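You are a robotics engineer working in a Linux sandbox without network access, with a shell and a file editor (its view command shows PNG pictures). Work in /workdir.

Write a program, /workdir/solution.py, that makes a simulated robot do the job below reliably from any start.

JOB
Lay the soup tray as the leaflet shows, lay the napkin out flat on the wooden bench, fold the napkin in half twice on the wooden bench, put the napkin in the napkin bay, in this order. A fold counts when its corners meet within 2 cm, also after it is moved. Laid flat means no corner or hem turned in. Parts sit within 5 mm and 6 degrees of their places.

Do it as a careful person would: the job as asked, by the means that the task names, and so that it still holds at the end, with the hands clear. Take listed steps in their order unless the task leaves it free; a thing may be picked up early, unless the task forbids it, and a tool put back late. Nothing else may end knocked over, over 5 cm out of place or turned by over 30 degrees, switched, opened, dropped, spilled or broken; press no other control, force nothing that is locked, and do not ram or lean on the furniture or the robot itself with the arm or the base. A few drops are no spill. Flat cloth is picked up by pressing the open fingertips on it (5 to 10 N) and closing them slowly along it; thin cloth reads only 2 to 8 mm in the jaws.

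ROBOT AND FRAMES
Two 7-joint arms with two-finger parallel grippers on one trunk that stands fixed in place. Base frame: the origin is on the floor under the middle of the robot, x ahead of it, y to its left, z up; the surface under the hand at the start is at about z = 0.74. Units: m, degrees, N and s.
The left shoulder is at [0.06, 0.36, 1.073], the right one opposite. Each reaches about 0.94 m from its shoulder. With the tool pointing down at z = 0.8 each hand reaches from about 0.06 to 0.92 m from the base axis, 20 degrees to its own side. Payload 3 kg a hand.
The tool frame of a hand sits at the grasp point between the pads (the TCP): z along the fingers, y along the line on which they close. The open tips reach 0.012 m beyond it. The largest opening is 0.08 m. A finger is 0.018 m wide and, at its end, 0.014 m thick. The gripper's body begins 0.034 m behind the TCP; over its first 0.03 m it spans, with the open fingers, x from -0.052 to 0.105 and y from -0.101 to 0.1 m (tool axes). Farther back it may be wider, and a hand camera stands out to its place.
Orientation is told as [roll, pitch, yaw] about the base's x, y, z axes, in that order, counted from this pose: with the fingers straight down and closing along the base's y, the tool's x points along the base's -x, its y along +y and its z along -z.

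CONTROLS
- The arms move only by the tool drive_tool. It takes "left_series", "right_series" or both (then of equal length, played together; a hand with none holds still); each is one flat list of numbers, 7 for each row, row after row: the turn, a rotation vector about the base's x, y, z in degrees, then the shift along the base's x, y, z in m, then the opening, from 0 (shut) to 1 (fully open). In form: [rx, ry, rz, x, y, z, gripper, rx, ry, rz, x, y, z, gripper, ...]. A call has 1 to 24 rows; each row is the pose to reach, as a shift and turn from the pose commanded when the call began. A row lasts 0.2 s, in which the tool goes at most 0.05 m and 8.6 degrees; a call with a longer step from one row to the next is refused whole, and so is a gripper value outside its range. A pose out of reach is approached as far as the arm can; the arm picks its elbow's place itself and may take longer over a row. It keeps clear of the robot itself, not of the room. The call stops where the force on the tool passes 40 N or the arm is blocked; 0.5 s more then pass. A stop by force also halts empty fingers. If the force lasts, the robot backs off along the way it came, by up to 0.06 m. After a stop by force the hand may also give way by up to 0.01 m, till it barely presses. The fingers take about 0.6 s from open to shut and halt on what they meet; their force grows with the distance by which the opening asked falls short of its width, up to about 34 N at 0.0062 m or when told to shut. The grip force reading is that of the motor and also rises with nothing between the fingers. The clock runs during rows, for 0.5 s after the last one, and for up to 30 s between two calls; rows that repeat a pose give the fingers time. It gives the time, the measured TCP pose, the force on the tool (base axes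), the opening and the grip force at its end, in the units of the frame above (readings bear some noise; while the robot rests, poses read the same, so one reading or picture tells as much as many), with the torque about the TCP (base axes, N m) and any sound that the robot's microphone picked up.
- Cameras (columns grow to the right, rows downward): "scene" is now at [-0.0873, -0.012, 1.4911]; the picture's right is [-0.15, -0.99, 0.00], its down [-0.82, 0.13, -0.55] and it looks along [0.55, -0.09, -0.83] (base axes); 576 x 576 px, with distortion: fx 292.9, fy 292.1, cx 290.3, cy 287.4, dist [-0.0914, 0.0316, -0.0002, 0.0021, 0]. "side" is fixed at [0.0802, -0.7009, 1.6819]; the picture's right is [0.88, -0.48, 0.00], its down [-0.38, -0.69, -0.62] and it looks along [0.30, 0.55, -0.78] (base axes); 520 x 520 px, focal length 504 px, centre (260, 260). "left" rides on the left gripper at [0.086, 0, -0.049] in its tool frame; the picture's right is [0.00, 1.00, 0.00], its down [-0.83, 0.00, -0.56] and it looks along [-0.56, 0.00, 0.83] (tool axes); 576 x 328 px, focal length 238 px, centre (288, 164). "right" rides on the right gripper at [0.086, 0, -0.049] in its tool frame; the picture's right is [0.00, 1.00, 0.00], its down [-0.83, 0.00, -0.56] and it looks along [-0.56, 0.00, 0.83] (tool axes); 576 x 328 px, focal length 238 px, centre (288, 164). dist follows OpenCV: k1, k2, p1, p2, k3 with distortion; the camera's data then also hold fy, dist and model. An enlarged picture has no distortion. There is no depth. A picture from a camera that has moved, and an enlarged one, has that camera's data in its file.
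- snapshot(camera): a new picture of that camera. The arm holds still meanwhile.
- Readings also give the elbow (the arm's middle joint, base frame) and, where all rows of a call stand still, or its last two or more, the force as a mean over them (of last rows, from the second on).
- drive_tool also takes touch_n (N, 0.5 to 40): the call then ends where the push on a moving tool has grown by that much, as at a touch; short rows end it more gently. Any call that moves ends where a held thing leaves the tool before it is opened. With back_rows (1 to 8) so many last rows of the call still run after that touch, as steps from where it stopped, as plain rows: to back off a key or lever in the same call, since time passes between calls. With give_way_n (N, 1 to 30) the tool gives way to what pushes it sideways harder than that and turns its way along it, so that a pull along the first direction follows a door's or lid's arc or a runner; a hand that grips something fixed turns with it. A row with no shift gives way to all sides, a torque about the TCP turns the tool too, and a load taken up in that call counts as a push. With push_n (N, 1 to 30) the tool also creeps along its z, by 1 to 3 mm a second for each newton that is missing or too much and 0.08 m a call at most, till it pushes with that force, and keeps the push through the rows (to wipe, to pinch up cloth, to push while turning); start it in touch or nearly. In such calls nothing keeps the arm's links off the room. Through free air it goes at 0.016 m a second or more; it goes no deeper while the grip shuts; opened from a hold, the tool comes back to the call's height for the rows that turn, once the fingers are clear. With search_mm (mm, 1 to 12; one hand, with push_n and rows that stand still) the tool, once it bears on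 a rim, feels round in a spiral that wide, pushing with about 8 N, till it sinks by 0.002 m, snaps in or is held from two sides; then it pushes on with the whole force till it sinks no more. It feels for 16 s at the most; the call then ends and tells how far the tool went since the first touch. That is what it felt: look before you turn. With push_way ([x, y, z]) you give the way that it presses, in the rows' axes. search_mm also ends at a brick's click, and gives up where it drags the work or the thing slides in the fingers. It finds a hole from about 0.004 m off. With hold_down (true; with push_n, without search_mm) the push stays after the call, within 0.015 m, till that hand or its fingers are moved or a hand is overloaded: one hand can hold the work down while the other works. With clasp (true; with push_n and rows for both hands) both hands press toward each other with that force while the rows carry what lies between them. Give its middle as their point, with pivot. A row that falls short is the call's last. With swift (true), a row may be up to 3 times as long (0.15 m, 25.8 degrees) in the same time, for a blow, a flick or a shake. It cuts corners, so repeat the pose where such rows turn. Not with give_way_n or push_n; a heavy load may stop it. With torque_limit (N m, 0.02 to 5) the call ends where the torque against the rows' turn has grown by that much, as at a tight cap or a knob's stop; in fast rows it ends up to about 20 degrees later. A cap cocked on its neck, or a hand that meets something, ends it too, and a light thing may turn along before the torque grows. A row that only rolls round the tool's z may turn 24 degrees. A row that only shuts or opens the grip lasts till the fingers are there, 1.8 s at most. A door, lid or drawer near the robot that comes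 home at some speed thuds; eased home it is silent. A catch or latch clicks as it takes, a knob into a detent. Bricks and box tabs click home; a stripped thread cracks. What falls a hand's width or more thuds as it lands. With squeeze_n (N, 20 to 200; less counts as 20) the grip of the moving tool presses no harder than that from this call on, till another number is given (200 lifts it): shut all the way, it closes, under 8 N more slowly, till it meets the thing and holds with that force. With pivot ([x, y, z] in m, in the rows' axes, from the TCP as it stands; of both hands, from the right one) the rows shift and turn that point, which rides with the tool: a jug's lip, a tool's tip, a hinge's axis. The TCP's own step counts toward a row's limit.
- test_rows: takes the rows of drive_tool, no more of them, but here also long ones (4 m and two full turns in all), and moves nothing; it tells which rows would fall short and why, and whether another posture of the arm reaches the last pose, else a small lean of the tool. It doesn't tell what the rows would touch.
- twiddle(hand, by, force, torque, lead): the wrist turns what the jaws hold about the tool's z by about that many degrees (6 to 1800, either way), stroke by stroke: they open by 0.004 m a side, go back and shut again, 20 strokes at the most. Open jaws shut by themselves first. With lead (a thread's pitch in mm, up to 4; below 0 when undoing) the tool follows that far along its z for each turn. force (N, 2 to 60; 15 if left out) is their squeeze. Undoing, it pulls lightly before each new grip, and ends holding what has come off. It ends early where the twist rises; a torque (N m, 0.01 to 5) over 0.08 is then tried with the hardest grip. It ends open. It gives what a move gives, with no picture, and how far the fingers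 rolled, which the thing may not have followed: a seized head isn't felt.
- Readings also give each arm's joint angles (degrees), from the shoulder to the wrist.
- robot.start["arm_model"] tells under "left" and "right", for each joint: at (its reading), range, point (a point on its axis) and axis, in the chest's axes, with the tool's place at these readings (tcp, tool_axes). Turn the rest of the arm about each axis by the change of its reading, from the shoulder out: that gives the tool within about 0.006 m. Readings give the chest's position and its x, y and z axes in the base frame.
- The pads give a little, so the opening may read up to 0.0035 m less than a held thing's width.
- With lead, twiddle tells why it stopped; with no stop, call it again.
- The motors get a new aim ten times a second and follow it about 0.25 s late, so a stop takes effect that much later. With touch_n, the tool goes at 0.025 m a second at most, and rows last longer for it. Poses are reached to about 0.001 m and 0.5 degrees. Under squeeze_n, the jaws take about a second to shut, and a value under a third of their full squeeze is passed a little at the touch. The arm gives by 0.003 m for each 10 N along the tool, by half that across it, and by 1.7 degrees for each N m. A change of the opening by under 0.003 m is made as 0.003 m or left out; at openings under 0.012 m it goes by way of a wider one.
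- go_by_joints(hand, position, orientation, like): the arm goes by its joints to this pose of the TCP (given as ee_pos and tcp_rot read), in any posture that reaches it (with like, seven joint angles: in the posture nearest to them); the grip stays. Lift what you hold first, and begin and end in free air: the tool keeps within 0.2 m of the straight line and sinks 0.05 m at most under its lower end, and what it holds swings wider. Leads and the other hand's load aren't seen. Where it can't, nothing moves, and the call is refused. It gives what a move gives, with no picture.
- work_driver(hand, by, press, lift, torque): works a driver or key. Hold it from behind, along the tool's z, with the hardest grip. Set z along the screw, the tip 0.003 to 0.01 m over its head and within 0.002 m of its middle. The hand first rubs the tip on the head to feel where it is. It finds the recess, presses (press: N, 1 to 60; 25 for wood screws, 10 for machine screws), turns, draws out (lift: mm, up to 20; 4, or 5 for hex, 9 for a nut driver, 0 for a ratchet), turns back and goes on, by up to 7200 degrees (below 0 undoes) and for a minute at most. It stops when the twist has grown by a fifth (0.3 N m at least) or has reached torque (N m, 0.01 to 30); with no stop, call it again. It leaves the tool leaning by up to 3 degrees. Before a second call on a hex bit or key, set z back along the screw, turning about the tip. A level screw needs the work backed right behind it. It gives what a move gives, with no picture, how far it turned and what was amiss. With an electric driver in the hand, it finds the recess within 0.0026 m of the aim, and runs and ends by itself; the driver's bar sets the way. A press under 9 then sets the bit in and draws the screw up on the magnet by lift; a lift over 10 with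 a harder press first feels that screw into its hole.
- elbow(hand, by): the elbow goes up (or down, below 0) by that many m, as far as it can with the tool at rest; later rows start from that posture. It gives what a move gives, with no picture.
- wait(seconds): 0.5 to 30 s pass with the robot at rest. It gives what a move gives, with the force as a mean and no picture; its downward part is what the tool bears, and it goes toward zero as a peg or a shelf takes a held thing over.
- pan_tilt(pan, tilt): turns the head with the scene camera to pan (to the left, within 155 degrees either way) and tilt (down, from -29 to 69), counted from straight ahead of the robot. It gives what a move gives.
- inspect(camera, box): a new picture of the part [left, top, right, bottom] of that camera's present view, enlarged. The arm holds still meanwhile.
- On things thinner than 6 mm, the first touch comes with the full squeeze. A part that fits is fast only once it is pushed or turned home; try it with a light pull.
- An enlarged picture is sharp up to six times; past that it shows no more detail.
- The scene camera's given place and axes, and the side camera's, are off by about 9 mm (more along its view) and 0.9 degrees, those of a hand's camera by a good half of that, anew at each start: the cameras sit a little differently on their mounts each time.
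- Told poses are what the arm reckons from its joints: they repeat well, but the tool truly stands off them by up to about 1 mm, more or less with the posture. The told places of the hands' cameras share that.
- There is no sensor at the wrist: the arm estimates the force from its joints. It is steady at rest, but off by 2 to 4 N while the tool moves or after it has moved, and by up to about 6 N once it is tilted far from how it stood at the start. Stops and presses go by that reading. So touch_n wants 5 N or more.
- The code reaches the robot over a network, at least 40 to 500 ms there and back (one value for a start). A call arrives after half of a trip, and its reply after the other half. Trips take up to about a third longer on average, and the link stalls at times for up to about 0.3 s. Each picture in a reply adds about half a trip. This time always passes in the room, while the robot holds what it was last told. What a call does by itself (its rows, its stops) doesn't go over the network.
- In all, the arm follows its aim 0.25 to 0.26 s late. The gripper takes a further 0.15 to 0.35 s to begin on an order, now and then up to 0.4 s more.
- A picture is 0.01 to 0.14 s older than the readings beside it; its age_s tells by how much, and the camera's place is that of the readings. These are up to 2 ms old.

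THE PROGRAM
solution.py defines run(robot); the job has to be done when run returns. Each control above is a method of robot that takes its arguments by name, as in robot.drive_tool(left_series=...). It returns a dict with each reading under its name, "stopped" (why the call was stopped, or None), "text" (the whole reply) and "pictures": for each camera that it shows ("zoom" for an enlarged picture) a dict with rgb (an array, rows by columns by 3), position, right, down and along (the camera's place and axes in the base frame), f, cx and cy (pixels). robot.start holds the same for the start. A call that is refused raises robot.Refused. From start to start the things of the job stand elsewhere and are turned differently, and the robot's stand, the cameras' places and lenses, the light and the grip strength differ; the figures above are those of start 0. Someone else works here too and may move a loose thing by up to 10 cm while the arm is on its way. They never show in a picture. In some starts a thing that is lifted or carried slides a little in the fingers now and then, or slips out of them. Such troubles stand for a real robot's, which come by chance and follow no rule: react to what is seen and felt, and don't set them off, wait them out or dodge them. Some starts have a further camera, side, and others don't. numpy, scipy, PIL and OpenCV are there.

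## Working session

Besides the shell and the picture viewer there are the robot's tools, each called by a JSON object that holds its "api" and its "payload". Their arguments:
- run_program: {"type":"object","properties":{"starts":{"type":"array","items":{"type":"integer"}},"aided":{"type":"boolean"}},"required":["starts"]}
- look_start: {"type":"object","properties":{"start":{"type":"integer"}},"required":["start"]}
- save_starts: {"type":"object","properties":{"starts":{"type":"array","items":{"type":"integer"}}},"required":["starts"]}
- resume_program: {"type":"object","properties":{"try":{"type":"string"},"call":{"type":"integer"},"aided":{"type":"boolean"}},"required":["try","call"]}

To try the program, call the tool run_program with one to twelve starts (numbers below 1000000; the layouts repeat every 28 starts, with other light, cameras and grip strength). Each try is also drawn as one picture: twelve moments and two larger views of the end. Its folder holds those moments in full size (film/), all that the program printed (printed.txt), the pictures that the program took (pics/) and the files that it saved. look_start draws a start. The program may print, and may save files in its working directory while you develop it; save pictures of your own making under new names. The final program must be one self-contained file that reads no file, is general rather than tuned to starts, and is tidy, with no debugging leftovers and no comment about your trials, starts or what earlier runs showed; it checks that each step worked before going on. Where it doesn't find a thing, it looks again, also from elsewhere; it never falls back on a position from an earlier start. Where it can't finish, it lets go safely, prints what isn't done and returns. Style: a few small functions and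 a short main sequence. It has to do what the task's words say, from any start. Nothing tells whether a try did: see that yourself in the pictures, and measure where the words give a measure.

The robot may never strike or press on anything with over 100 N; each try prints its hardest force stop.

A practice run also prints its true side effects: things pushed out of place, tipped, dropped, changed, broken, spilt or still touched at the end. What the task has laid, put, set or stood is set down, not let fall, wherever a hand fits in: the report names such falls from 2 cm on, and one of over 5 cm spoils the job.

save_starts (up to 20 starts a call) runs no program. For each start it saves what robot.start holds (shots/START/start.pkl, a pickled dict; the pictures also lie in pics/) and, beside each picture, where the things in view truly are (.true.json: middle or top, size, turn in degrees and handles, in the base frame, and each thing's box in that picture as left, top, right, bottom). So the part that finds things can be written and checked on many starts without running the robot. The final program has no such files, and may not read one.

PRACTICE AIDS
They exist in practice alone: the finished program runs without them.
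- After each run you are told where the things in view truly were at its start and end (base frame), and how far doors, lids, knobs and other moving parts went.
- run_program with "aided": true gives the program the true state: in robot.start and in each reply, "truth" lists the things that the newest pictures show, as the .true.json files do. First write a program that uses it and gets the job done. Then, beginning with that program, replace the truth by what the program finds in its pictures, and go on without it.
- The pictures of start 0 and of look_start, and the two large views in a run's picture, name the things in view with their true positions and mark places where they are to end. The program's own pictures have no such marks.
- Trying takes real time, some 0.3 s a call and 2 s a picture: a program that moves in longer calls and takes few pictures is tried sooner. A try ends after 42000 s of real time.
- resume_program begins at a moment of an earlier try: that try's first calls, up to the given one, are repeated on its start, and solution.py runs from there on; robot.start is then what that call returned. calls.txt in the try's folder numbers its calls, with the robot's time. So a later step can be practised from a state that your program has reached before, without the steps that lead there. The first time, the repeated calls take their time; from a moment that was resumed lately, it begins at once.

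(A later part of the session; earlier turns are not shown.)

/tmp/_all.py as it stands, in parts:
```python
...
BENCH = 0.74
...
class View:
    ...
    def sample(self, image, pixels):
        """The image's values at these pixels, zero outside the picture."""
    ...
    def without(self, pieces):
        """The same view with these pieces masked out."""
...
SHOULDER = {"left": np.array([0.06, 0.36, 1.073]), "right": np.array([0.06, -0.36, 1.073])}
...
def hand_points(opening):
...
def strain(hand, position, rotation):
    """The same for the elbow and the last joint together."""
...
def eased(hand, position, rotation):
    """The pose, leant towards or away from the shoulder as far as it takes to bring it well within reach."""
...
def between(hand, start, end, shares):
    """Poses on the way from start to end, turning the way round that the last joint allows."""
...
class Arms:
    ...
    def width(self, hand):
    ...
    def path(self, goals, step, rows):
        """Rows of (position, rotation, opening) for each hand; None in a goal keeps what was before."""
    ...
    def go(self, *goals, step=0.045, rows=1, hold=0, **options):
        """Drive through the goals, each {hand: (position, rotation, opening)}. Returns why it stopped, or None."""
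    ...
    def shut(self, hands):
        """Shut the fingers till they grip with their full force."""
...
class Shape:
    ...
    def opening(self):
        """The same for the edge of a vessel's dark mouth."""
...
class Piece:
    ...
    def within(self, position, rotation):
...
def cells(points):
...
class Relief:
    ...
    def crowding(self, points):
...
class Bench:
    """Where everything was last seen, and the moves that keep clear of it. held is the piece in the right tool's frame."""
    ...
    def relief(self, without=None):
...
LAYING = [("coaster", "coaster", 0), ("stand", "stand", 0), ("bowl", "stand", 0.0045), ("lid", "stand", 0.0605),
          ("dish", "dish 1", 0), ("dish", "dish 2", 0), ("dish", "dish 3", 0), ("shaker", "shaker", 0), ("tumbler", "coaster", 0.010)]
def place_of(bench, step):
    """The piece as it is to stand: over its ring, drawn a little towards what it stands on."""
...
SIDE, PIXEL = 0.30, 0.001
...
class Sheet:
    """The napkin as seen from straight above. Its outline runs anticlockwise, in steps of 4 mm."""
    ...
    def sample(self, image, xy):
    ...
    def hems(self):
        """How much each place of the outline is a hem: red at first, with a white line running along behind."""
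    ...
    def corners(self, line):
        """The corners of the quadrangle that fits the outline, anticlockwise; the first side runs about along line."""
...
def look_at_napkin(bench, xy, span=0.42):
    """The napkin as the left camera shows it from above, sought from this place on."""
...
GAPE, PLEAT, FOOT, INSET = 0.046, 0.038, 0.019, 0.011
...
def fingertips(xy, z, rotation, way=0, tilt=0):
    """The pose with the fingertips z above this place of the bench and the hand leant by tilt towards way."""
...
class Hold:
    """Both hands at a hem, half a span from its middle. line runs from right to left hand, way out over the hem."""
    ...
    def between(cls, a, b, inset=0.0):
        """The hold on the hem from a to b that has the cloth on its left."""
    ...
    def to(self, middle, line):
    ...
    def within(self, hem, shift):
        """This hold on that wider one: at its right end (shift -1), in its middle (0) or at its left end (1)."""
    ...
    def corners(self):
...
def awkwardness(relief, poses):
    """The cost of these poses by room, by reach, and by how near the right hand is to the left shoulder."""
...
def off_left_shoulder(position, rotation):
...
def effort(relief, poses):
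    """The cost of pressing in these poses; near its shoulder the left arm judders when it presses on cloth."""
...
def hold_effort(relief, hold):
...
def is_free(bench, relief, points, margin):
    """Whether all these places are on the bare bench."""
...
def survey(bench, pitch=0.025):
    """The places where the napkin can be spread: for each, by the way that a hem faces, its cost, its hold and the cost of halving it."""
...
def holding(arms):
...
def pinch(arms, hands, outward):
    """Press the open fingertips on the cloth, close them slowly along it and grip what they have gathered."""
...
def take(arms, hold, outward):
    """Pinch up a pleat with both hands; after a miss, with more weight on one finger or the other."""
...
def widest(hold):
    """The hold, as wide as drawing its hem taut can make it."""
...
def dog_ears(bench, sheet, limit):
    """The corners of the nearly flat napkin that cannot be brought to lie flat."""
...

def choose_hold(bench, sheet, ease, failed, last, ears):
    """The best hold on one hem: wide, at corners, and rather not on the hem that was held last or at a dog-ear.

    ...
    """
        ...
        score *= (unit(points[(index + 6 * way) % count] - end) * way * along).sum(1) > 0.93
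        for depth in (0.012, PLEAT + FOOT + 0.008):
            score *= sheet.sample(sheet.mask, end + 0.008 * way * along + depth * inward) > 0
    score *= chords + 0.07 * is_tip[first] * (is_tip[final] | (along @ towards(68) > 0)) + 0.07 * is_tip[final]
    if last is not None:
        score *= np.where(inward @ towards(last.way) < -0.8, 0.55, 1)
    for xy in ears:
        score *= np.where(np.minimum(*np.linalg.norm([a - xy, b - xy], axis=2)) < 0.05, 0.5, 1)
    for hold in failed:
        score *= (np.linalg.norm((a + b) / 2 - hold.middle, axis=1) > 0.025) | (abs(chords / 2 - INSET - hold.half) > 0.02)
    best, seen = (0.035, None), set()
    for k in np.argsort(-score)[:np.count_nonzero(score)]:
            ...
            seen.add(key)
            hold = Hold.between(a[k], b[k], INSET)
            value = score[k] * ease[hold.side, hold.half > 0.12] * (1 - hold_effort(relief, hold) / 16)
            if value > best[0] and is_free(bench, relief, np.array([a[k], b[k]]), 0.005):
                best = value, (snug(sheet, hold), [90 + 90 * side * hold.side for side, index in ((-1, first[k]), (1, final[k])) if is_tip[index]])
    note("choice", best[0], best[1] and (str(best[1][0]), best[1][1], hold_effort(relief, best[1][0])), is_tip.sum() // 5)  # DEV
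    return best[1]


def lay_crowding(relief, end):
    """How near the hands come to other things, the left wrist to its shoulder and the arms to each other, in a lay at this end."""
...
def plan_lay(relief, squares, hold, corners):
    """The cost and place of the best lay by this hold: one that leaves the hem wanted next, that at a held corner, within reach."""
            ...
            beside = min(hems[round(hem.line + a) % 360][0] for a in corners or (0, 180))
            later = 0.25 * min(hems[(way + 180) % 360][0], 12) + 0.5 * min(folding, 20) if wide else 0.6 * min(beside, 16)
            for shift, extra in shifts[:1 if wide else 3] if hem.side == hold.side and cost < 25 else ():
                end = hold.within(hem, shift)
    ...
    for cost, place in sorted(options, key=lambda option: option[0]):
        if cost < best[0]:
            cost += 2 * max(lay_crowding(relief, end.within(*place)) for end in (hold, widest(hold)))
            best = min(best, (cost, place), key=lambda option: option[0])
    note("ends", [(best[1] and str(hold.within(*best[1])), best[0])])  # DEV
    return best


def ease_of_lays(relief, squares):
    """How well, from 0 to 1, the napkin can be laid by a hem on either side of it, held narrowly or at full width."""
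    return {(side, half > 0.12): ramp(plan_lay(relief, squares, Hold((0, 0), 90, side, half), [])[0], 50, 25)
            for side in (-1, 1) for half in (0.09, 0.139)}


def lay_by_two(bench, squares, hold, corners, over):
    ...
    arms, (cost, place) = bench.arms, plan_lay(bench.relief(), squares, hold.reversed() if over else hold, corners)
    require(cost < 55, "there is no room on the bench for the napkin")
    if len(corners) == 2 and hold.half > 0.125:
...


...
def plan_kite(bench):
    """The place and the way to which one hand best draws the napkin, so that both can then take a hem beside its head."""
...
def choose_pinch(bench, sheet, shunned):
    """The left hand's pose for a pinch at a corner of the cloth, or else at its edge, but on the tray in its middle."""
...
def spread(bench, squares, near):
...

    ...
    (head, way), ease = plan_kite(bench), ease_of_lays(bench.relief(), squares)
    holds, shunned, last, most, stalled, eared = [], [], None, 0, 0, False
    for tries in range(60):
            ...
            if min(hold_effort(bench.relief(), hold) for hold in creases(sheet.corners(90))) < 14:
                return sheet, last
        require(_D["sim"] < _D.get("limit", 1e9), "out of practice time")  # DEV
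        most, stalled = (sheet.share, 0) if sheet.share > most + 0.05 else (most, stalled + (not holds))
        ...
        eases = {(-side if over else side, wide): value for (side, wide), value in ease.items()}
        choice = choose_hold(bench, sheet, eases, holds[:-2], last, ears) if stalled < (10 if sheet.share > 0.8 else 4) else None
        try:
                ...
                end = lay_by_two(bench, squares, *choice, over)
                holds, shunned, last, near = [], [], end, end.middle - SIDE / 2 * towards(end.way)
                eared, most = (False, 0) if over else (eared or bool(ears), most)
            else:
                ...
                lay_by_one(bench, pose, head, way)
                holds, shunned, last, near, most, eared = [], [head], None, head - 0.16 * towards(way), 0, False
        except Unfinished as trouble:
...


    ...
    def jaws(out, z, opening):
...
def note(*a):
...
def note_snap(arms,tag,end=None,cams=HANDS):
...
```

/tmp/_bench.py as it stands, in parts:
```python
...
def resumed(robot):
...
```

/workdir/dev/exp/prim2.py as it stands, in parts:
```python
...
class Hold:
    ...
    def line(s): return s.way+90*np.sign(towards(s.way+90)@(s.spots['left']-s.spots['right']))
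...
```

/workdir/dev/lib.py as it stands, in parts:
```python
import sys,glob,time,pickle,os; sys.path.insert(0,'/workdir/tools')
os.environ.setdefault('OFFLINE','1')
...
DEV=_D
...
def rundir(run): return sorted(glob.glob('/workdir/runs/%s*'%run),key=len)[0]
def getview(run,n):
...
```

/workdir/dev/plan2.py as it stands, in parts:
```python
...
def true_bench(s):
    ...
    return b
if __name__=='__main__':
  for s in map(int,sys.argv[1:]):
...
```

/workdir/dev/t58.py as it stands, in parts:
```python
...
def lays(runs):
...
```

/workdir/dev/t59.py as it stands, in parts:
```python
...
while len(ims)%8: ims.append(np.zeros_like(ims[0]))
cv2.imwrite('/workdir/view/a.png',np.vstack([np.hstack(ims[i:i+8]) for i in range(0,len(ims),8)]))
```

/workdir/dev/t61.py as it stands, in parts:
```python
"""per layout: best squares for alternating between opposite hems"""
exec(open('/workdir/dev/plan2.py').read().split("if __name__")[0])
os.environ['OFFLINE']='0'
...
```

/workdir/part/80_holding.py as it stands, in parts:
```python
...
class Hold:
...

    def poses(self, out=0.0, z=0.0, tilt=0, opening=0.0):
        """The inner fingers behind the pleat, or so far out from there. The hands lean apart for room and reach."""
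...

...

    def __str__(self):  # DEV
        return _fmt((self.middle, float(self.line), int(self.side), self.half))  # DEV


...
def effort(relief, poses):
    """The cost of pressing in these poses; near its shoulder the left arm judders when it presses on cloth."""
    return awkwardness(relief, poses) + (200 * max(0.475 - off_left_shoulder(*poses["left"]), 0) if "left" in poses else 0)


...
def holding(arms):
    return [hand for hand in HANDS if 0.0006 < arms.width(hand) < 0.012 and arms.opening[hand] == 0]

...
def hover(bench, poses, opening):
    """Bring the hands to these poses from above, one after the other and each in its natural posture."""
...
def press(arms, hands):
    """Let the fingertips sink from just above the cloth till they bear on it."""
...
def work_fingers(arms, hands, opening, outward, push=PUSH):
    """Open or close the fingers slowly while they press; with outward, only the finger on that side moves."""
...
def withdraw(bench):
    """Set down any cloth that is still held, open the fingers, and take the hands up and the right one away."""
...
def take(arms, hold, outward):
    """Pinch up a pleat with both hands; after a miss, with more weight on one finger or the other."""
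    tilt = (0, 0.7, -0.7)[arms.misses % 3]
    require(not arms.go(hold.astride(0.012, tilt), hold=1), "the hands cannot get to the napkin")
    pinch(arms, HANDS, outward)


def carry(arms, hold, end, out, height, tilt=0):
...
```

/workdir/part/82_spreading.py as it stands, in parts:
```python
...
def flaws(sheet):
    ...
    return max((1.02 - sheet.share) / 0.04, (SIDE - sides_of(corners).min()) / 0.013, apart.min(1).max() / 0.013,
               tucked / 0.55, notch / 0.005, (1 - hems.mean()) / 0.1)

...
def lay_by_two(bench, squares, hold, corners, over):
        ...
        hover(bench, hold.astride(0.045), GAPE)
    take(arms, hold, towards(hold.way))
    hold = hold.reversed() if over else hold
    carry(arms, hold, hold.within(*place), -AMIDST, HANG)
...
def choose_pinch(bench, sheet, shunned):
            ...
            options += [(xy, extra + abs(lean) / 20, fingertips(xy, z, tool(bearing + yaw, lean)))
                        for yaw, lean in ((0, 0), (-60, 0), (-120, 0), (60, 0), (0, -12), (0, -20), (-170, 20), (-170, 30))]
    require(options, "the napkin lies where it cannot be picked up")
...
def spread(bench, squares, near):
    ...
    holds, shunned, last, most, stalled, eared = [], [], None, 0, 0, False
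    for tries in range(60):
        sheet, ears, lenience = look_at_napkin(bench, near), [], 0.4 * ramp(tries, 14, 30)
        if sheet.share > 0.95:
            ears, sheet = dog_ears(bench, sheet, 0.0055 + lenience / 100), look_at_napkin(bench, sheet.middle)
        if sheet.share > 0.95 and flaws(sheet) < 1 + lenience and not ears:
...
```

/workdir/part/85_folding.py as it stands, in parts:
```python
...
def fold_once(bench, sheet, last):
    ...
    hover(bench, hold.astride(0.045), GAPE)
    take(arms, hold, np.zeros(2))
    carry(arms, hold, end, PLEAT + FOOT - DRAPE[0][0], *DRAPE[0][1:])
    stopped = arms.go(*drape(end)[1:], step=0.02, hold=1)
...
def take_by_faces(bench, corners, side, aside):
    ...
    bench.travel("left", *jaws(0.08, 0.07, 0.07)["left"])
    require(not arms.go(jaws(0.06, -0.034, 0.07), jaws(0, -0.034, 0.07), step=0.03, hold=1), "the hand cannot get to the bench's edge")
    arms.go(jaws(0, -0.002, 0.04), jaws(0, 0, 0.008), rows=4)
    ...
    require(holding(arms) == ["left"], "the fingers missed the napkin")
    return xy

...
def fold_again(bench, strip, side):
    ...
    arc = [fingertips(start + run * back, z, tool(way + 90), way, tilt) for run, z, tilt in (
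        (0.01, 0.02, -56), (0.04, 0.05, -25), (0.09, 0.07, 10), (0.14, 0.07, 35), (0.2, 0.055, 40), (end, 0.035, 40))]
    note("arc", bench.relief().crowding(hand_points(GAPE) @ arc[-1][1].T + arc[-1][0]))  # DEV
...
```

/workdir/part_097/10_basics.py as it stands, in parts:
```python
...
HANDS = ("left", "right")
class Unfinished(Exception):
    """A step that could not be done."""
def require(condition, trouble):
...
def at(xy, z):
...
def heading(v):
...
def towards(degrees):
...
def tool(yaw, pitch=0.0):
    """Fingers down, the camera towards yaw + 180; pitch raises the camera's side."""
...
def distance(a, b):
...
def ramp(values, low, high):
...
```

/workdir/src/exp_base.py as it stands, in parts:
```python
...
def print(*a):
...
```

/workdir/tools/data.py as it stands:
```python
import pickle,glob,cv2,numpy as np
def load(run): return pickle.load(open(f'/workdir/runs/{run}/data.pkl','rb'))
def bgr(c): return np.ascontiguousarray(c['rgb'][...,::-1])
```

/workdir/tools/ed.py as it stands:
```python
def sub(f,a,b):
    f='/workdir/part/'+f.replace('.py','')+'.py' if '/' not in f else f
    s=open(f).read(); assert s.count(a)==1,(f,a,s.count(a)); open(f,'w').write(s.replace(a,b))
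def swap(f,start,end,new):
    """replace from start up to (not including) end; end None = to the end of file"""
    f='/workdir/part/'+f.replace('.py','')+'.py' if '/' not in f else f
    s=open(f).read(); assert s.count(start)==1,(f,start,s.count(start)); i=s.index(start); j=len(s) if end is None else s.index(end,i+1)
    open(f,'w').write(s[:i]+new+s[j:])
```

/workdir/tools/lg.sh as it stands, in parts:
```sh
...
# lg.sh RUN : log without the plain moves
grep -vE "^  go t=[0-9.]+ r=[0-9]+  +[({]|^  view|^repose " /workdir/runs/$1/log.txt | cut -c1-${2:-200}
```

```bash
cd /workdir; cp -r part part_101; python - <<'E'
import sys; sys.path.insert(0,'/workdir/tools')
from ed import *
swap('80_holding','    def poses(self, out=0.0','    def __str__','''    def lean(self, hand, xy, z=0.0, tilt=0):
        """How far this hand leans away from the other one at this place, for room and reach."""
        reach = max(distance(xy + 0.207 * np.sin(np.radians(a)) * towards(self.way), SHOULDER[hand]) for a in (tilt, max(tilt, 0)))
        return max(15 * ramp(self.half, 0.11, 0.06), 20 * ramp(reach, 0.765, 0.83),
                   22 * ramp(self.half, 0.125, 0.09) * ramp(self.line, 85, 60) * (z > 0.085))

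    def poses(self, out=0.0, z=0.0, tilt=0, opening=0.0):
        """The inner fingers behind the pleat, or so far out from there. The hands lean about the cloth that they grip."""
        poses = {}
        for hand, outward in zip(HANDS, (self.line, self.line + 180)):
            xy = self.ends[hand] + (out + opening / 2 - PLEAT - FOOT) * towards(self.way)
            lean = self.lean(hand, xy, z, tilt)
            offset = 0.009 * np.sin(np.radians(lean))
            pose = fingertips(xy - offset * towards(outward), z + offset, tool(outward + 180, -lean), self.way, tilt)
            poses[hand] = eased(hand, *pose) if z > 0.05 else pose
        return poses

    def footed(self):
        """The hold, drawn in till the lowest edge of each leaning finger is where its middle was."""
        left, right = (0.007 * ramp(self.lean(hand, xy - (FOOT + PLEAT / 2) * towards(self.way)), 0, 10) for hand, xy in self.ends.items())
        return Hold(self.middle + (right - left) / 2 * towards(self.line), self.line, self.side, self.half - (left + right) / 2)

    def astride(self, z, tilt=0):
        """The open fingers over the place of the pleat."""
        return self.footed().poses((PLEAT - GAPE) / 2, z, tilt, GAPE)

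''')
sub('80_holding','''"""Pinch up a pleat with both hands; after a miss, with more weight on one finger or the other."""''','''"""Pinch up a pleat with both hands; after a miss, with more weight on one finger or the other. Returns the hold that they have."""''')
sub('80_holding','''    pinch(arms, HANDS, outward)
''','''    pinch(arms, HANDS, outward)
    return hold.footed()
''')
sub('80_holding','''    return awkwardness(relief, poses) + (200 * max(0.475 - off_left_shoulder(*poses["left"]), 0) if "left" in poses else 0)''',
'''    apart = off_left_shoulder(*poses["left"]) if "left" in poses else 1
    return awkwardness(relief, poses) + 100 * max(0.475 - apart, 0) + 700 * max(0.425 - apart, 0)''')
sub('80_holding','if 0.0006 < arms.width(hand) < 0.012 and arms.opening[hand] == 0]','if arms.opening[hand] == 0 and 0.0006 < arms.width(hand) < 0.03]')
sub('82_spreading','''    take(arms, hold, towards(hold.way))
''','''    hold = take(arms, hold, towards(hold.way))
''')
sub('85_folding','''    take(arms, hold, np.zeros(2))
''','''    hold = take(arms, hold, np.zeros(2))
    end = hold.to(end.middle, end.line)
''')
swap('85_folding','    require(not arms.go(jaws(0.06, -0.034','    return xy','''    stopped = (arms.go(jaws(0.06, -0.028, 0.07), jaws(0.003, -0.028, 0.07), step=0.03, hold=1)
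               or arms.go(jaws(0.001, -0.002, 0.04), jaws(0, 0, 0.008), rows=4))
    if not stopped:
        arms.shut(["left"])
    note_snap(arms, "face", None, ["left"])  # DEV
    if stopped or holding(arms) != ["left"]:
        arms.go({"left": (None, None, 0.07)}, rows=3, hold=1)
        arms.go({"left": (arms.pose("left")[0] + at(0.06 * along, 0),)}, jaws(0.08, 0.07, 0.07), step=0.02)
        raise Unfinished("the fingers missed the napkin")
''')
sub('85_folding','(0.09, 0.07, 10), (0.14, 0.07, 35), (0.2, 0.055, 40), (end, 0.035, 40))]','(0.09, 0.075, 10), (0.14, 0.08, 35), (end - 0.035, 0.07, 40), (end - 0.007, 0.055, 40),\n        (end, 0.035, 40))]')
sub('82_spreading','notch / 0.005','notch / 0.0062')
sub('82_spreading','dog_ears(bench, sheet, 0.0055 + lenience / 100)','dog_ears(bench, sheet, 0.007 + lenience / 200)')
sub('82_spreading','for tries in range(60):','for tries in range(80):')
sub('82_spreading','((0, 0), (-60, 0), (-120, 0), (60, 0), (0, -12), (0, -20), (-170, 20), (-170, 30))','((0, 0), (-60, 0), (-120, 0), (60, 0), (0, -12), (0, -20), (0, 14), (0, 26), (-170, 20), (-170, 30))')
E
grep -n "def tool" -A6 part/10_basics.py; cat dev/res.sh; ls dev/exp | tail -3; cat dev/exp/$(ls dev/exp | sort -V | tail -1) | head -30
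```

```text
59:def tool(yaw, pitch=0.0):
60-    """Fingers down, the camera towards yaw + 180; pitch raises the camera's side."""
61-    return turn(UP, yaw) @ turn([0, 1, 0], pitch) @ DOWN
62-
63-
64-def distance(a, b):
65-    return np.linalg.norm(np.subtract(a[:2], b[:2]))
#!/bin/bash
# res.sh RUN exp.py : dev build for a resume, with the bench of that run
cd /workdir
python - "$1" <<'P' > /tmp/_bench.py
import sys,pickle,glob,numpy as np
d=pickle.load(open(sorted(glob.glob('/workdir/runs/%s*'%sys.argv[1]),key=len)[0]+'/bench.pkl','rb'))
print('from numpy import array, float32, float64\n_B=%r'%{k:(v if not isinstance(v,np.floating) else float(v)) for k,v in d.items()})
print('''
def resumed(robot):
    _D['watch']=True
    bench=Bench(Arms(robot)); arms=bench.arms
    bench.tray,bench.leaflet,bench.front,bench.left,arms.mount,arms.wood=(_B[k] for k in ('tray','leaflet','front','left','mount','wood'))
    for h in HANDS: arms.opening[h]=arms.width(h) if arms.width(h)>.005 else 0.0
    for step in LAYING: bench.pieces.append(place_of(bench,step))
    return bench
''')
P
python build.py /tmp/_bench.py "${@:2}"
prim.py
prim2.py
prim3.py
def slide(bench,xy,to,yaw=0,spin=0,o=0.06,push=6):
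    arms=bench.arms
    hover(bench,{'left':(at(xy,BENCH+0.026),tool(yaw))},o)
    arms.go({'left':()},rows=7,push_n=push)
    z=arms.pose('left')[0][2]; snap(arms,'slide0',[])
    n=int(max(distance(xy,to)/0.012,abs(spin)/4))+1
    arms.go({'left':(at(to,z),tool(yaw+spin))},rows=n,hold=2,push_n=push)
    snap(arms,'slide1',['left'])
    arms.go({'left':(at(to,z+0.06),tool(yaw+spin))},rows=3)
def tipped(xy,z,tilt,way=90,yaw=0):
    """fingertips at (xy,z); the hand's body leans by tilt towards way"""
    R=turn(at(towards(way+90),0),tilt)@tool(yaw)
    return at(xy,BENCH+z)-0.012*R[:,2],R
def face_grip(bench,x,tilt=60):
    arms=bench.arms; y=bench.left+0.005
    def jaws(out,z,o):
        t=np.radians(tilt)
        return {'left':(*tipped((x,y+out-o/2*np.cos(t)),z+o/2*np.sin(t),tilt),o)}
    bench.travel('left',*tipped((x,y+0.06),0.10,tilt),0.07)
    arms.go(jaws(0.06,-0.034,0.07),jaws(0,-0.034,0.07),step=0.03,hold=1)
    snap(arms,'edge',['left'])
    arms.go(jaws(0,-0.002,0.04),jaws(0,0.0,0.008),rows=4); arms.shut(['left'])
    snap(arms,'face',['left'])
    return np.array([x,y])
def flip(bench,a,b,tilt=60,last=-22):
    arms=bench.arms; r=distance(a,b)/2
    P=lambda s,z,t:{'left':tipped(a+s*(b-a),z,t)}
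    arms.go(P(0.04,0.02,tilt-4),P(0.25,0.56*r,tilt/2),P(0.5,r-0.012,0),step=0.02)
    snap(arms,'apex',['left'])
    arms.go(P(0.75,0.62*r,last),P(0.93,0.035,last),step=0.02)
```

```bash
cd /workdir; python - <<'E'
import sys; sys.path.insert(0,'/workdir/tools')
from ed import *
f='82_spreading'
sub(f,'def choose_hold(bench, sheet, ease, failed, last, ears):','def choose_hold(bench, sheet, ease, failed, lays, ears):')
sub(f,'rather not on the hem that was held last or at a dog-ear.','rather not on the hem that these last lays were made by or at a dog-ear.')
sub(f,'''        for depth in (0.012, PLEAT + FOOT + 0.008):
            score *= sheet.sample(sheet.mask, end + 0.008 * way * along + depth * inward) > 0
    score *= chords + 0.07 * is_tip[first] * (is_tip[final] | (along @ towards(68) > 0)) + 0.07 * is_tip[final]
    if last is not None:
        score *= np.where(inward @ towards(last.way) < -0.8, 0.55, 1)
''','''        for depth in (0.012, PLEAT + FOOT + 0.008):
            score *= sheet.sample(sheet.mask, end + 0.008 * way * along + depth * inward) > 0
    is_whole = is_tip[first] & is_tip[final] & (abs(chords - SIDE) < 0.018)
    score = np.maximum(score, 0.7 * is_whole * (sheet.share > 0.85))
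    score *= chords + 0.07 * is_tip[first] * (is_tip[final] | (along @ towards(68) > 0)) + 0.07 * is_tip[final] + 0.2 * is_whole
    if lays:
        score *= np.where(inward @ towards(lays[-1].way) < -0.8, np.where(is_whole, 0.8, 0.55) ** len(lays), 1)
''')
sub(f,'''            hold = Hold.between(a[k], b[k], INSET)
            value = score[k] * ease[hold.side, hold.half > 0.12] * (1 - hold_effort(relief, hold) / 16)
            if value > best[0] and is_free(''','''            hold = Hold.between(a[k], b[k], INSET)
            cost = hold_effort(relief, hold)
            value = score[k] * ease[hold.side, hold.half > 0.12] * (1 - cost / 28)
            if value > best[0] and cost < 20 and is_free(''')
sub(f,'best, seen = (0.035, None), set()','best, seen = (0.04, None), set()')
sub(f,'''            later = 0.25 * min(hems[(way + 180) % 360][0], 12) + 0.5 * min(folding, 20) if wide else 0.6 * min(beside, 16)
''','''            opposite = min(hems[(way + 180) % 360][0], 22)
            later = 0.5 * opposite + 0.5 * min(folding, 20) if wide else 0.2 * opposite + 0.5 * min(beside, 22)
''')
sub(f,'''        if cost < best[0]:
            cost += 2 * max(lay_crowding(relief, end.within(*place)) for end in (hold, widest(hold)))
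            best = min(best, (cost, place), key=lambda option: option[0])
''','''        if cost < best[0] and (crowding := max(lay_crowding(relief, end.within(*place)) for end in (hold, widest(hold)))) < 20:
            best = min(best, (cost + 2 * crowding, place), key=lambda option: option[0])
''')
sub(f,'[])[0], 50, 25)','[])[0], 75, 20)')
sub(f,'require(cost < 55, "there is no room','require(cost < 70, "there is no room')
sub(f,'    holds, shunned, last, most, stalled, eared = [], [], None, 0, 0, False','    holds, shunned, lays, most, stalled, eared = [], [], [], 0, 0, False')
sub(f,'                return sheet, last\n','                return sheet, lays[-1] if lays else None\n')
sub(f,'holds[:-2], last, ears)','holds[:-2], lays, ears)')
sub(f,'''                holds, shunned, last, near = [], [], end, end.middle - SIDE / 2 * towards(end.way)
''','''                lays = lays + [end] if lays and towards(choice[0].way) @ towards(lays[-1].way) > 0.8 else [end]
                holds, shunned, near = [], [], end.middle - SIDE / 2 * towards(end.way)
''')
sub(f,'holds, shunned, last, near, most, eared = [], [head], None, head','holds, shunned, lays, near, most, eared = [], [head], [], head')
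E
cat > dev/t65.py <<'E'
"""choose_hold on saved views"""
import sys; _a=sys.argv[1:]
exec(open('/workdir/dev/lib.py').read()); os.environ['OFFLINE']='0'
def getbench(run):
    d=pickle.load(open(rundir(run)+'/bench.pkl','rb')); b=Bench(None); b.tray,b.leaflet,b.front,b.left=(d[k] for k in ('tray','leaflet','front','left'))
    for step in LAYING: b.pieces.append(place_of(b,step))
    return b
for a in _a:
    run,ns=a.split(':'); b=getbench(run); sq=survey(b); os.environ['OFFLINE']='1'; print('==',run); ease=ease_of_lays(b.relief(),sq); print({k:round(float(v),2) for k,v in ease.items()})
    for n in ns.split(','):
        v=getview(run,int(n)); mid=np.array([x for x in DEV['truth'] if x['name']=='napkin'][0]['centre'][:2])
        sh=Sheet(v.without(b.pieces),mid,BENCH+.001); print('v',n,'%.2f'%sh.share,end=' '); t=time.time()
        c=choose_hold(b,sh,ease,[],[Hold((0,0),90,-1,.1)]*int(sh.share>.6),[])
        if c: plan_lay(b.relief(),sq,*c)
        else: choose_pinch(b,sh,[plan_kite(b)[0]])
    os.environ['OFFLINE']='0'
E
python dev/t65.py 101_start39:13,14,15,16,19,20,21,23 101_start41:14,34,35,36,37,38 2>&1 | cut -c1-150
```

```text
== 101_start39
ends ((([0.6225 0.3965] 90 -1 0.09) 40.84))
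ends ((([0.6225 0.4455] 90 -1 0.139) 43.12))
ends ((([0.4431 0.4781] 60 1 0.09) 20.15))
ends ((([0.394 0.5093] 70 1 0.139) 13.77))
{(-1, False): 0.62, (-1, True): 0.58, (1, False): 1.0, (1, True): 1.0}
v 13 0.52 choice 0.183 (([0.5176 0.4726] 87.94 -1 0.1179) (180) 3.56) 2
ends ((([0.6225 0.4244] 90 -1 0.1179) 37.84))
v 14 0.84 choice 0.06271 (([0.5051 0.2952] -1.414 -1 0.1074) (0) 19.7) 3
ends ((([0.6225 0.414] 90 -1 0.1074) 45.84))
v 15 0.42 choice 0.04 None 1
kite ([0.5 0.6105] 70) 24.57
by one 7.676 ([0.4865 0.3875] 4)
v 16 0.38 choice 0.04 None 2
kite ([0.5 0.6105] 70) 24.57
by one 10.65 ([0.4811 0.5819] 4)
v 19 0.32 choice 0.04 None 0
kite ([0.5 0.6105] 70) 24.57
by one 9.276 ([0.4757 0.4712] 4)
v 20 0.32 choice 0.04 None 0
kite ([0.5 0.6105] 70) 24.57
by one 7.834 ([0.4815 0.4544] 4)
v 21 0.24 choice 0.04 None 0
kite ([0.5 0.6105] 70) 24.57
by one 10.76 ([0.4846 0.6008] 4)
v 23 0.28 choice 0.04 None 0
kite ([0.5 0.6105] 70) 24.57
by one 10.88 ([0.4783 0.6006] 4)
== 101_start41
ends ((([0.6245 0.347] 90 -1 0.09) 16.12))
ends ((([0.6245 0.396] 90 -1 0.139) 19.71))
ends ((([0.471 0.3973] 70 1 0.09) 12.47))
ends ((([0.4585 0.4223] 70 1 0.139) 5.484))
{(-1, False): 1.0, (-1, True): 1.0, (1, False): 1.0, (1, True): 1.0}
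v 14 0.94 choice 0.2877 (([0.4863 0.2519] 3.121 -1 0.139) (180 0) 9.9) 4
ends ((([0.6245 0.396] 90 -1 0.139) 19.7))
v 34 0.98 choice 0.3081 (([0.4733 0.2191] 1.627 -1 0.1416) (180 0) 8.787) 4
ends ((([0.6245 0.4085] 90 -1 0.1416) 19.31))
v 35 0.94 choice 0.5041 (([0.4813 0.1954] 1.086 -1 0.1333) (180 0) 5.322) 3
ends ((([0.6245 0.396] 90 -1 0.1333) 20.69))
v 36 0.92 choice 0.2687 (([0.4808 0.2259] 2.314 -1 0.1317) (180) 6.752) 2
ends ((([0.6245 0.3887] 90 -1 0.1317) 17.71))
v 37 0.91 choice 0.347 (([0.4798 0.198] 3.145 -1 0.1145) (180 0) 2.773) 4
ends ((([0.6245 0.3715] 90 -1 0.1145) 16.12))
v 38 0.94 choice 0.2321 (([0.5067 0.2439] -1.239 -1 0.09819) (0) 5.158) 3
ends ((([0.6347 0.37] 80 -1 0.09819) 24.5))
```

```bash
cd /workdir; cat > dev/t66.py <<'E'
"""maps: relief, kite, best squares"""
import sys; _a=sys.argv[1:]
exec(open('/workdir/dev/plan2.py').read().split("if __name__")[0]); os.environ['OFFLINE']='0'
ims=[]
for s in map(int,_a):
    b=true_bench(s); r=b.relief(); S=420
    def px(p): return (int((0.75-p[1])*S),int((1.05-p[0])*S))
    X,Y=np.meshgrid(1.05-np.arange(int(.9*S))/S,0.75-np.arange(S)/S,indexing='ij'); P=np.dstack([X,Y])
    h=r.grown[(0,*cells(P))]-BENCH; im=np.uint8(np.dstack([255-np.clip(h*1500,0,200)-30*(h>.003)]*3)); im[(X<b.front)|(Y>b.left)]=(200,160,120); im=np.ascontiguousarray(im)
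    cv2.circle(im,px(SHOULDER['left']),int(.41*S),(0,0,255)); cv2.circle(im,px(SHOULDER['right']),int(.83*S),(0,140,0)); cv2.circle(im,px(SHOULDER['left']),int(.83*S),(0,0,255))
    head,way=plan_kite(b); cv2.polylines(im,[np.array([px(p) for p in (head,head-.28*towards(way+20),head-.39*towards(way),head-.28*towards(way-20))])],True,(255,0,255),2)
    sq=survey(b)
    for side,col in ((-1,(255,0,0)),(1,(0,160,255))):
        c,(hem,_)=plan_lay(r,sq,Hold((0,0),90,side,.139),[0,180]); a,bb=hem.corners().values(); w=SIDE*towards(hem.way)
        cv2.polylines(im,[np.array([px(p) for p in (a,bb,bb-w,a-w)])],True,col,1); cv2.line(im,px(a),px(bb),col,3)
    cv2.putText(im,str(s),(5,20),0,.7,(0,0,0),2); ims.append(im)
cv2.imwrite('/workdir/view/a.png',np.vstack([np.hstack(ims[i:i+4]) for i in range(0,len(ims),4)]))
E
python dev/t66.py 11 16 5 21 13 25 22 4
```

```text
(no output)
```

View /workdir/view/a.png

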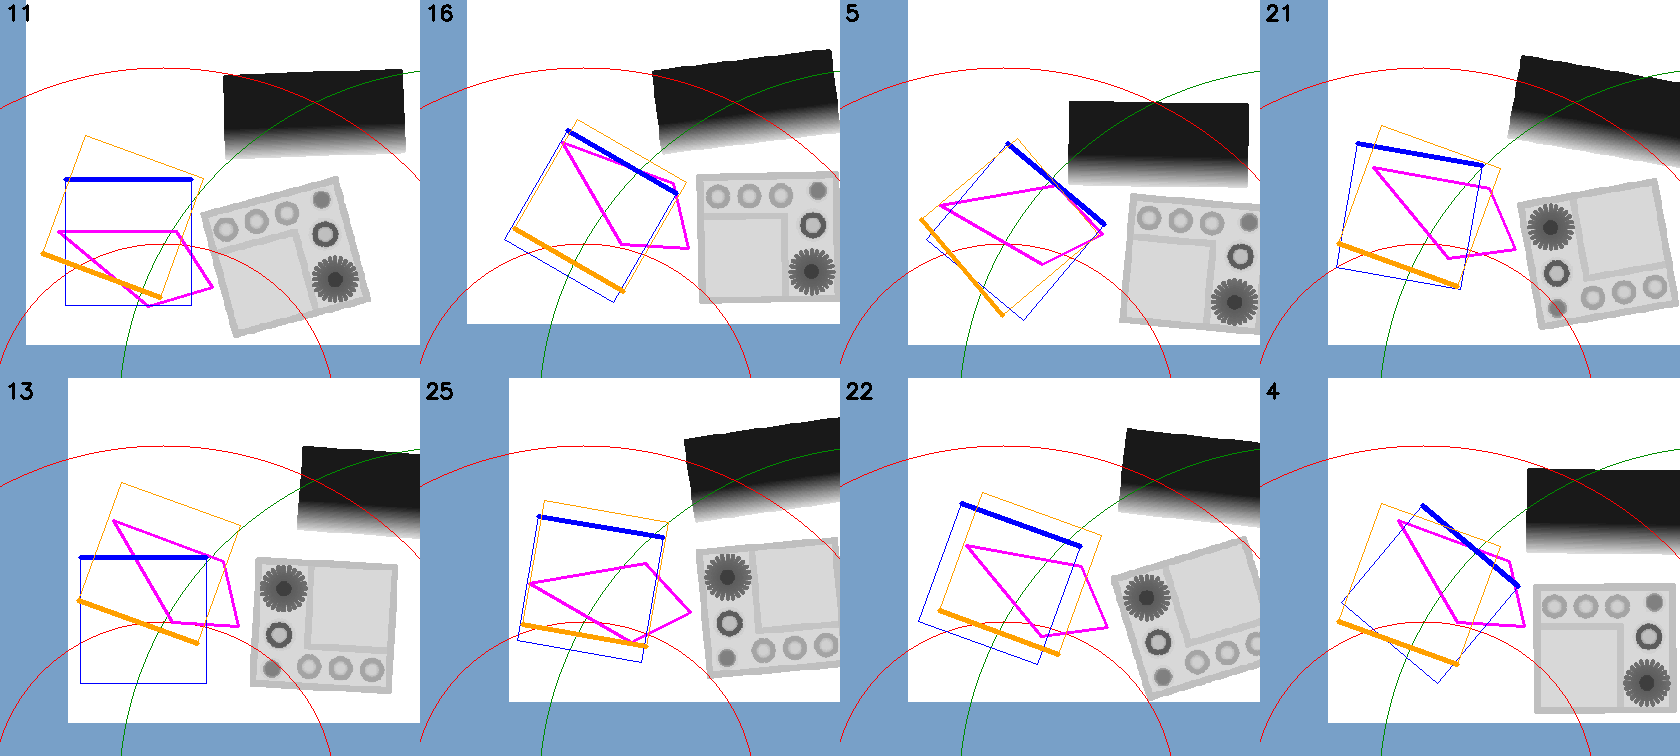

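```bash
cd /workdir; cat > /tmp/a.py <<'E'
exec(open('/workdir/dev/t65.py').read().split('for a in _a')[0])
b=getbench('101_start39'); r=b.relief()
for xy in ((.395,.33),(.36,.36),(.42,.36),(.45,.3)):
  xy=np.array(xy); bearing=heading(xy-SHOULDER['left'][:2]); print(xy)
  for yaw,lean in ((0,0),(0,14),(0,26),(0,34),(-170,-20),(-170,-30)):
    p,R=fingertips(xy,.008,tool(bearing+yaw,lean)); print('  ',yaw,lean,'r %.3f %.3f'%(distance(p,SHOULDER['left']),distance(p-.207*R[:,2],SHOULDER['left'])),'eff %.1f'%effort(r,{'left':(p,R)}),'crowd',r.crowding(hand_points(GAPE)@R.T+p),'strain %.2f'%strain('left',p,R))
E
python /tmp/a.py; grep -n "def distance" -A2 part/10_basics.py
```

```text
[0.395 0.33 ]
   0 0 r 0.336 0.336 eff 76.1 crowd 0.0 strain 0.33
   0 14 r 0.339 0.389 eff 73.6 crowd 0.0 strain 0.00
   0 26 r 0.342 0.432 eff 71.7 crowd 0.0 strain 0.00
   0 34 r 0.343 0.459 eff 70.6 crowd 0.0 strain 0.00
   -170 -20 r 0.340 0.410 eff 73.2 crowd 0.0 strain 0.59
   -170 -30 r 0.342 0.445 eff 71.8 crowd 0.0 strain 0.61
[0.36 0.36]
   0 0 r 0.300 0.300 eff 106.2 crowd 0.0 strain 0.88
   0 14 r 0.303 0.353 eff 102.7 crowd 0.0 strain 0.12
   0 26 r 0.305 0.396 eff 100.8 crowd 0.0 strain 0.00
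   0 34 r 0.307 0.422 eff 99.6 crowd 0.0 strain 0.00
   -170 -20 r 0.304 0.374 eff 102.3 crowd 0.0 strain 0.60
   -170 -30 r 0.306 0.408 eff 100.8 crowd 0.0 strain 0.61
[0.42 0.36]
   0 0 r 0.360 0.360 eff 57.0 crowd 0.0 strain 0.00
   0 14 r 0.363 0.413 eff 54.7 crowd 0.0 strain 0.00
   0 26 r 0.365 0.456 eff 52.8 crowd 0.0 strain 0.00
   0 34 r 0.367 0.482 eff 51.6 crowd 0.0 strain 0.00
   -170 -20 r 0.364 0.434 eff 54.3 crowd 0.0 strain 0.59
   -170 -30 r 0.366 0.468 eff 52.8 crowd 0.0 strain 0.61
[0.45 0.3 ]
   0 0 r 0.395 0.395 eff 29.6 crowd 0.3 strain 0.00
   0 14 r 0.397 0.448 eff 27.3 crowd 0.3 strain 0.00
   0 26 r 0.400 0.491 eff 25.4 crowd 0.3 strain 0.00
   0 34 r 0.401 0.517 eff 48.3 crowd 24.3 strain 0.00
   -170 -20 r 0.399 0.469 eff 26.9 crowd 0.3 strain 0.59
   -170 -30 r 0.400 0.503 eff 49.4 crowd 24.3 strain 0.60
64:def distance(a, b):
65-    return np.linalg.norm(np.subtract(a[:2], b[:2]))
66-
```

```bash
cd /workdir; sed -i 's/700 \* max(0.425 - apart, 0)/700 * max(0.415 - apart, 0)/' part/80_holding.py; cat > dev/exp/e200.py <<'E'
def run(robot):
    bench=resumed(robot); arms=bench.arms
    withdraw(bench); sheet=look_at_napkin(bench,(0.5,0.35)); C=sheet.corners(90); note('C',C)
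    P=sheet.outline+0.035*sheet.inward; r=np.linalg.norm(P-SHOULDER['left'][:2],axis=1); k=r.argmin()
    for j,lean in ((0,26),(12,26),(-12,26),(6,20),(-6,14)):
        xy=P[(k+j)%len(P)]; note('TRY',xy,distance(xy,SHOULDER['left']),lean)
        pose=fingertips(xy,0.016,tool(heading(xy-SHOULDER['left'][:2]),lean))
        try:
            hover(bench,{'left':pose},0.04); pinch(arms,['left'],np.zeros(2)); press(arms,['left']); work_fingers(arms,['left'],0.05,np.zeros(2))
        except Unfinished as t: note('TROUBLE',t)
        withdraw(bench)
    for way in (None,[0,0,-1]):
        note('WAY',way)
        hold=Hold(sheet.middle+[0.03,0],90,-1,0.06)
        hover(bench,hold.astride(0.012),GAPE); o={'push_way':way} if way else {}
        try:
            for rows,push in ((5,7),(3,9)): arms.go({h:() for h in HANDS},rows=rows,push_n=push,**o)
            arms.go({h:(None,None,0.03) for h in HANDS},rows=10,push_n=16,**o)
            arms.go({h:(None,None,0.078) for h in HANDS},rows=10,push_n=16,**o)
        except robot.Refused as t: note('REFUSED',t)
        withdraw(bench)
E
bash dev/res.sh 073_start1 dev/exp/e200.py
```

```text
2295 lines
names ok
```

{"api": "resume_program", "payload": {"try": "073_start1", "call": 131, "aided": true}}

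```text
start 1: the program ran to its end; ended at 473 s after 96 calls; force stops 0; side effects: none; picture: runs/102_start1/film.png
truly, at the start (base frame, m): soup tray middle [0.436, -0.153, 0.751], turned -178.0 degrees; straw bowl stand middle [0.281, -0.448, 0.762], turned -131.0 degrees; clay soup bowl middle [0.294, -0.688, 0.777], turned -140.0 degrees; soup bowl lid middle [0.443, -0.563, 0.771], turned -90.0 degrees; sauce dish middle [0.644, -0.555, 0.757], turned 13.0 degrees; sauce dish middle [0.577, -0.662, 0.767], turned 66.0 degrees; sauce dish middle [0.498, -0.635, 0.767], turned -90.0 degrees; cork coaster middle [0.43, -0.409, 0.754], turned 9.0 degrees; red clay tumbler middle [0.518, -0.459, 0.786], turned -90.0 degrees; salt shaker middle [0.656, -0.468, 0.769], turned -126.0 degrees; napkin middle [0.785, 0.268, 0.756], its own corners [[0.752, 0.24, 0.741], [0.739, 0.266, 0.772], [0.724, 0.328, 0.741], [0.876, 0.213, 0.741]], 28% lying open; wooden bench top [0.63, -0.2, 0.74], turned -90.0 degrees; napkin bay top [0.497, -0.105, 0.746], turned -178.0 degrees; tray leaflet middle [0.78, -0.171, 0.873], turned -90.0 degrees; table ware board middle [0.44, -0.545, 0.745], turned -90.0 degrees
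truly, at the end (base frame, m): soup tray middle [0.436, -0.153, 0.751], turned -178.0 degrees; straw bowl stand middle [0.281, -0.448, 0.762], turned -131.0 degrees; clay soup bowl middle [0.294, -0.688, 0.777], turned -140.0 degrees; soup bowl lid middle [0.443, -0.563, 0.771], turned -90.0 degrees; sauce dish middle [0.644, -0.555, 0.757], turned 13.0 degrees; sauce dish middle [0.577, -0.662, 0.767], turned 66.0 degrees; sauce dish middle [0.498, -0.635, 0.767], turned -90.0 degrees; cork coaster middle [0.43, -0.409, 0.754], turned 9.0 degrees; red clay tumbler middle [0.518, -0.459, 0.786], turned -90.0 degrees; salt shaker middle [0.656, -0.468, 0.769], turned -126.0 degrees; napkin middle [0.573, 0.244, 0.742], its own corners [[0.364, 0.252, 0.742], [0.572, 0.045, 0.741], [0.785, 0.23, 0.741], [0.588, 0.445, 0.741]], 93% lying open; wooden bench top [0.63, -0.2, 0.74], turned -90.0 degrees; napkin bay top [0.497, -0.105, 0.746], turned -178.0 degrees; tray leaflet middle [0.78, -0.171, 0.873], turned -90.0 degrees
```

```bash
cd /workdir; awk '/^TRY|^WAY|TROUBLE|REFUSED|pinched/{print substr($0,1,70)} /push_n/{print}' runs/102_start1/log.txt | sed -E 's/stopped in row ([0-9]+) \([a-z ]*\): (.{30})[^{]*/STOP\1 \2 /; s/go t=[0-9.]+ r=[0-9]+//' | cut -c1-230 | awk 'NR<=24 || /WAY/{f=1} NR>24 && !g{f=0} /WAY/{g=1;f=1} f || /STOP|TROUBLE|TRY|pinched/'
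```

```text
TRY [0.4249 0.275] 0.3746 26
    {'push_n': 7} (l [0.4257 0.2741 0.7563] [0 25.6 -13.4] err 11.2 [-0.4 -2.3 10.4] 0.0403 0)
    {'push_n': 9} (l [0.4257 0.2741 0.7563] [0 25.6 -13.4] err 0 [-0.3 -2.3 10.1] 0.0403 0)
    {'push_n': 9} (l [0.4254 0.2743 0.7563] [0.1 25.5 -13.3] err 0.4 [1 -0.8 8.9] 0.0077 0.1)
  pinched (0.0025 0.078) NAP open 0.92 top 0.762 d [285, 304, 306, 274
    {'push_n': 7} (l [0.425 0.2742 0.7563] [0.1 25.7 -13.2] err 0.1 [1.8 -0.6 8.3] 0.0025 17.8)
    {'push_n': 9} (l [0.425 0.2742 0.7563] [0.1 25.7 -13.2] err 0 [2.1 -0.6 8.2] 0.0025 17.7)
    {'push_n': 9} (l [0.4247 0.2742 0.7563] [-0.1 25.9 -13.3] err 0.3 [0.2 -0.9 8.4] 0.0495 0.2)
TRY [0.4501 0.2431] 0.4073 26
    {'push_n': 7} (l [0.4505 0.2435 0.7562] [-0.1 25.6 -16.4] err 11.3 [3.4 -2.3 8.2] 0.0403 0.1)
    {'push_n': 9} (l [0.4505 0.2435 0.7562] [-0.1 25.6 -16.4] err 0 [3.2 -2.5 8.4] 0.0403 0.1)
    {'push_n': 9} (l [0.4498 0.243 0.7563] [-0.3 25.9 -16.7] err 0.9 [-0.8 -4.1 10.6] 0.0075 3.9)
  pinched (0.002 0.078) NAP open 0.88 top 0.760 d [288, 303, 303, 242,
    {'push_n': 7} (l [0.449 0.2433 0.7566] [-0.1 25.5 -16.6] err 0.4 [0.3 -2.2 7.8] 0.002 25.9)
    {'push_n': 9} (l [0.449 0.2434 0.7566] [-0.1 25.5 -16.6] err 0.1 [0.1 -3.8 10.4] 0.002 26)
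    {'push_n': 9} (l [0.4487 0.2434 0.7566] [-0.1 25.8 -16.7] err 0.3 [-1.5 -1.9 8.8] 0.0493 0.1)
TRY [0.4424 0.2613] 0.395 26
    {'push_n': 7} (l [0.4422 0.2606 0.7561] [0 25.7 -14.4] err 11.9 [1.9 -1.6 10.6] 0.0398 0.1)
    {'push_n': 9} (l [0.4423 0.2606 0.7561] [0 25.8 -14.4] err 0.1 [0.9 -2.8 8.6] 0.0398 0)
    {'push_n': 9} (l [0.4421 0.2607 0.7561] [0.1 26 -14.3] err 0.2 [0.8 -2.8 11.4] 0.007 1.4)
  pinched (0.002 0.078) NAP open 0.90 top 0.759 d [287, 304, 303, 270,
    {'push_n': 7} (l [0.442 0.2609 0.7562] [0.1 25.9 -14.3] err 0.2 [2.3 -3 5.3] 0.002 19.6)
    {'push_n': 9} (l [0.4419 0.2608 0.7561] [0.1 25.8 -14.3] err 0.2 [2.9 -2 8] 0.002 20)
    {'push_n': 9} (l [0.4417 0.2611 0.7561] [0.1 25.6 -14.8] err 0.4 [1.9 -0.9 7.3] 0.0498 0.1)
TRY [0.4401 0.2566] 0.3939 20
  pinched (0.002 0.078) NAP open 0.91 top 0.760 d [282, 301, 303, 281,
TRY [0.4233 0.2479] 0.3802 14
   STOP10 the held thing left the tool;  {'push_n': 9} (l [0.4235 0.2477 0.7561] [-0.1 13.4 -17.5] err 1 [0.6 -0.2 -1.4] 0.009 3.6)
  pinched (0.002 0.078) NAP open 0.93 top 0.756 d [282, 300, 302, 289,
WAY None
    {'push_n': 7} (l [0.5951 0.2981 0.7558] [0.1 -14.7 -90.1] err 11.2 [-0.5 -2.5 8.7] 0.0455 0.1) (r [0.5937 0.1978 0.7538] [0.1 -15.3 90.2] err 12.5 [-0.5 -1.1 3] 0.046 0.1)
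    {'push_n': 9} (l [0.5952 0.298 0.7558] [0.1 -14.7 -90] err 0.1 [-1.5 -1.9 10.9] 0.0455 0.1) (r [0.5945 0.1993 0.754] [0.1 -15.3 90.2] err 1.7 [-0.4 -2.4 8] 0.046 0.2)
    {'push_n': 16} (l [0.596 0.2968 0.7558] [0.1 -14.7 -90.1] err 1.4 [-4.5 -1.2 18.1] 0.03 1.5) (r [0.5957 0.2019 0.7539] [0 -15.5 90.1] err 2.9 [-0.7 -1.1 17.1] 0.03 0.1)
    {'push_n': 16} (l [0.5965 0.297 0.7556] [0.1 -14.6 -90] err 0.6 [-2.3 -1.2 17.7] 0.0775 0) (r [0.5971 0.2016 0.7538] [0 -15.5 90.1] err 1.4 [2.1 -0.9 15.8] 0.0775 0)
WAY (0 0 -1)
    {'push_n': 7, 'push_way': [0, 0, -1]} (l [0.594 0.3015 0.7559] [0 -14.9 -90] err 10 [-1 -2.2 1.5] 0.0462 0.1) (r [0.5945 0.1948 0.7539] [-0.1 -15.3 89.7] err 11.7 [-0.3 -1.1 5.4] 0.0455 0)
    {'push_n': 9, 'push_way': [0, 0, -1]} (l [0.5947 0.3017 0.7553] [0.1 -14.8 -90] err 0.9 [-3.7 -2.6 9.4] 0.0462 0.1) (r [0.5947 0.1949 0.7539] [0 -15.3 89.7] err 0.2 [-1.3 -2.2 8.5] 0.0457 0.1)
    {'push_n': 16, 'push_way': [0, 0, -1]} (l [0.5961 0.3015 0.7556] [0.2 -14.7 -90] err 1.4 [-1.4 -1.7 14.9] 0.03 0) (r [0.5947 0.1958 0.7539] [-0.1 -15.5 89.8] err 0.9 [-2.6 -2 16.3] 0.029 1)
    {'push_n': 16, 'push_way': [0, 0, -1]} (l [0.5978 0.3022 0.7556] [0.1 -14.6 -89.8] err 1.8 [1.4 -2.6 17.3] 0.0767 0.1) (r [0.597 0.1949 0.7538] [0.1 -15.4 89.6] err 2.5 [2.3 -1.2 16] 0.0767 0)
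```

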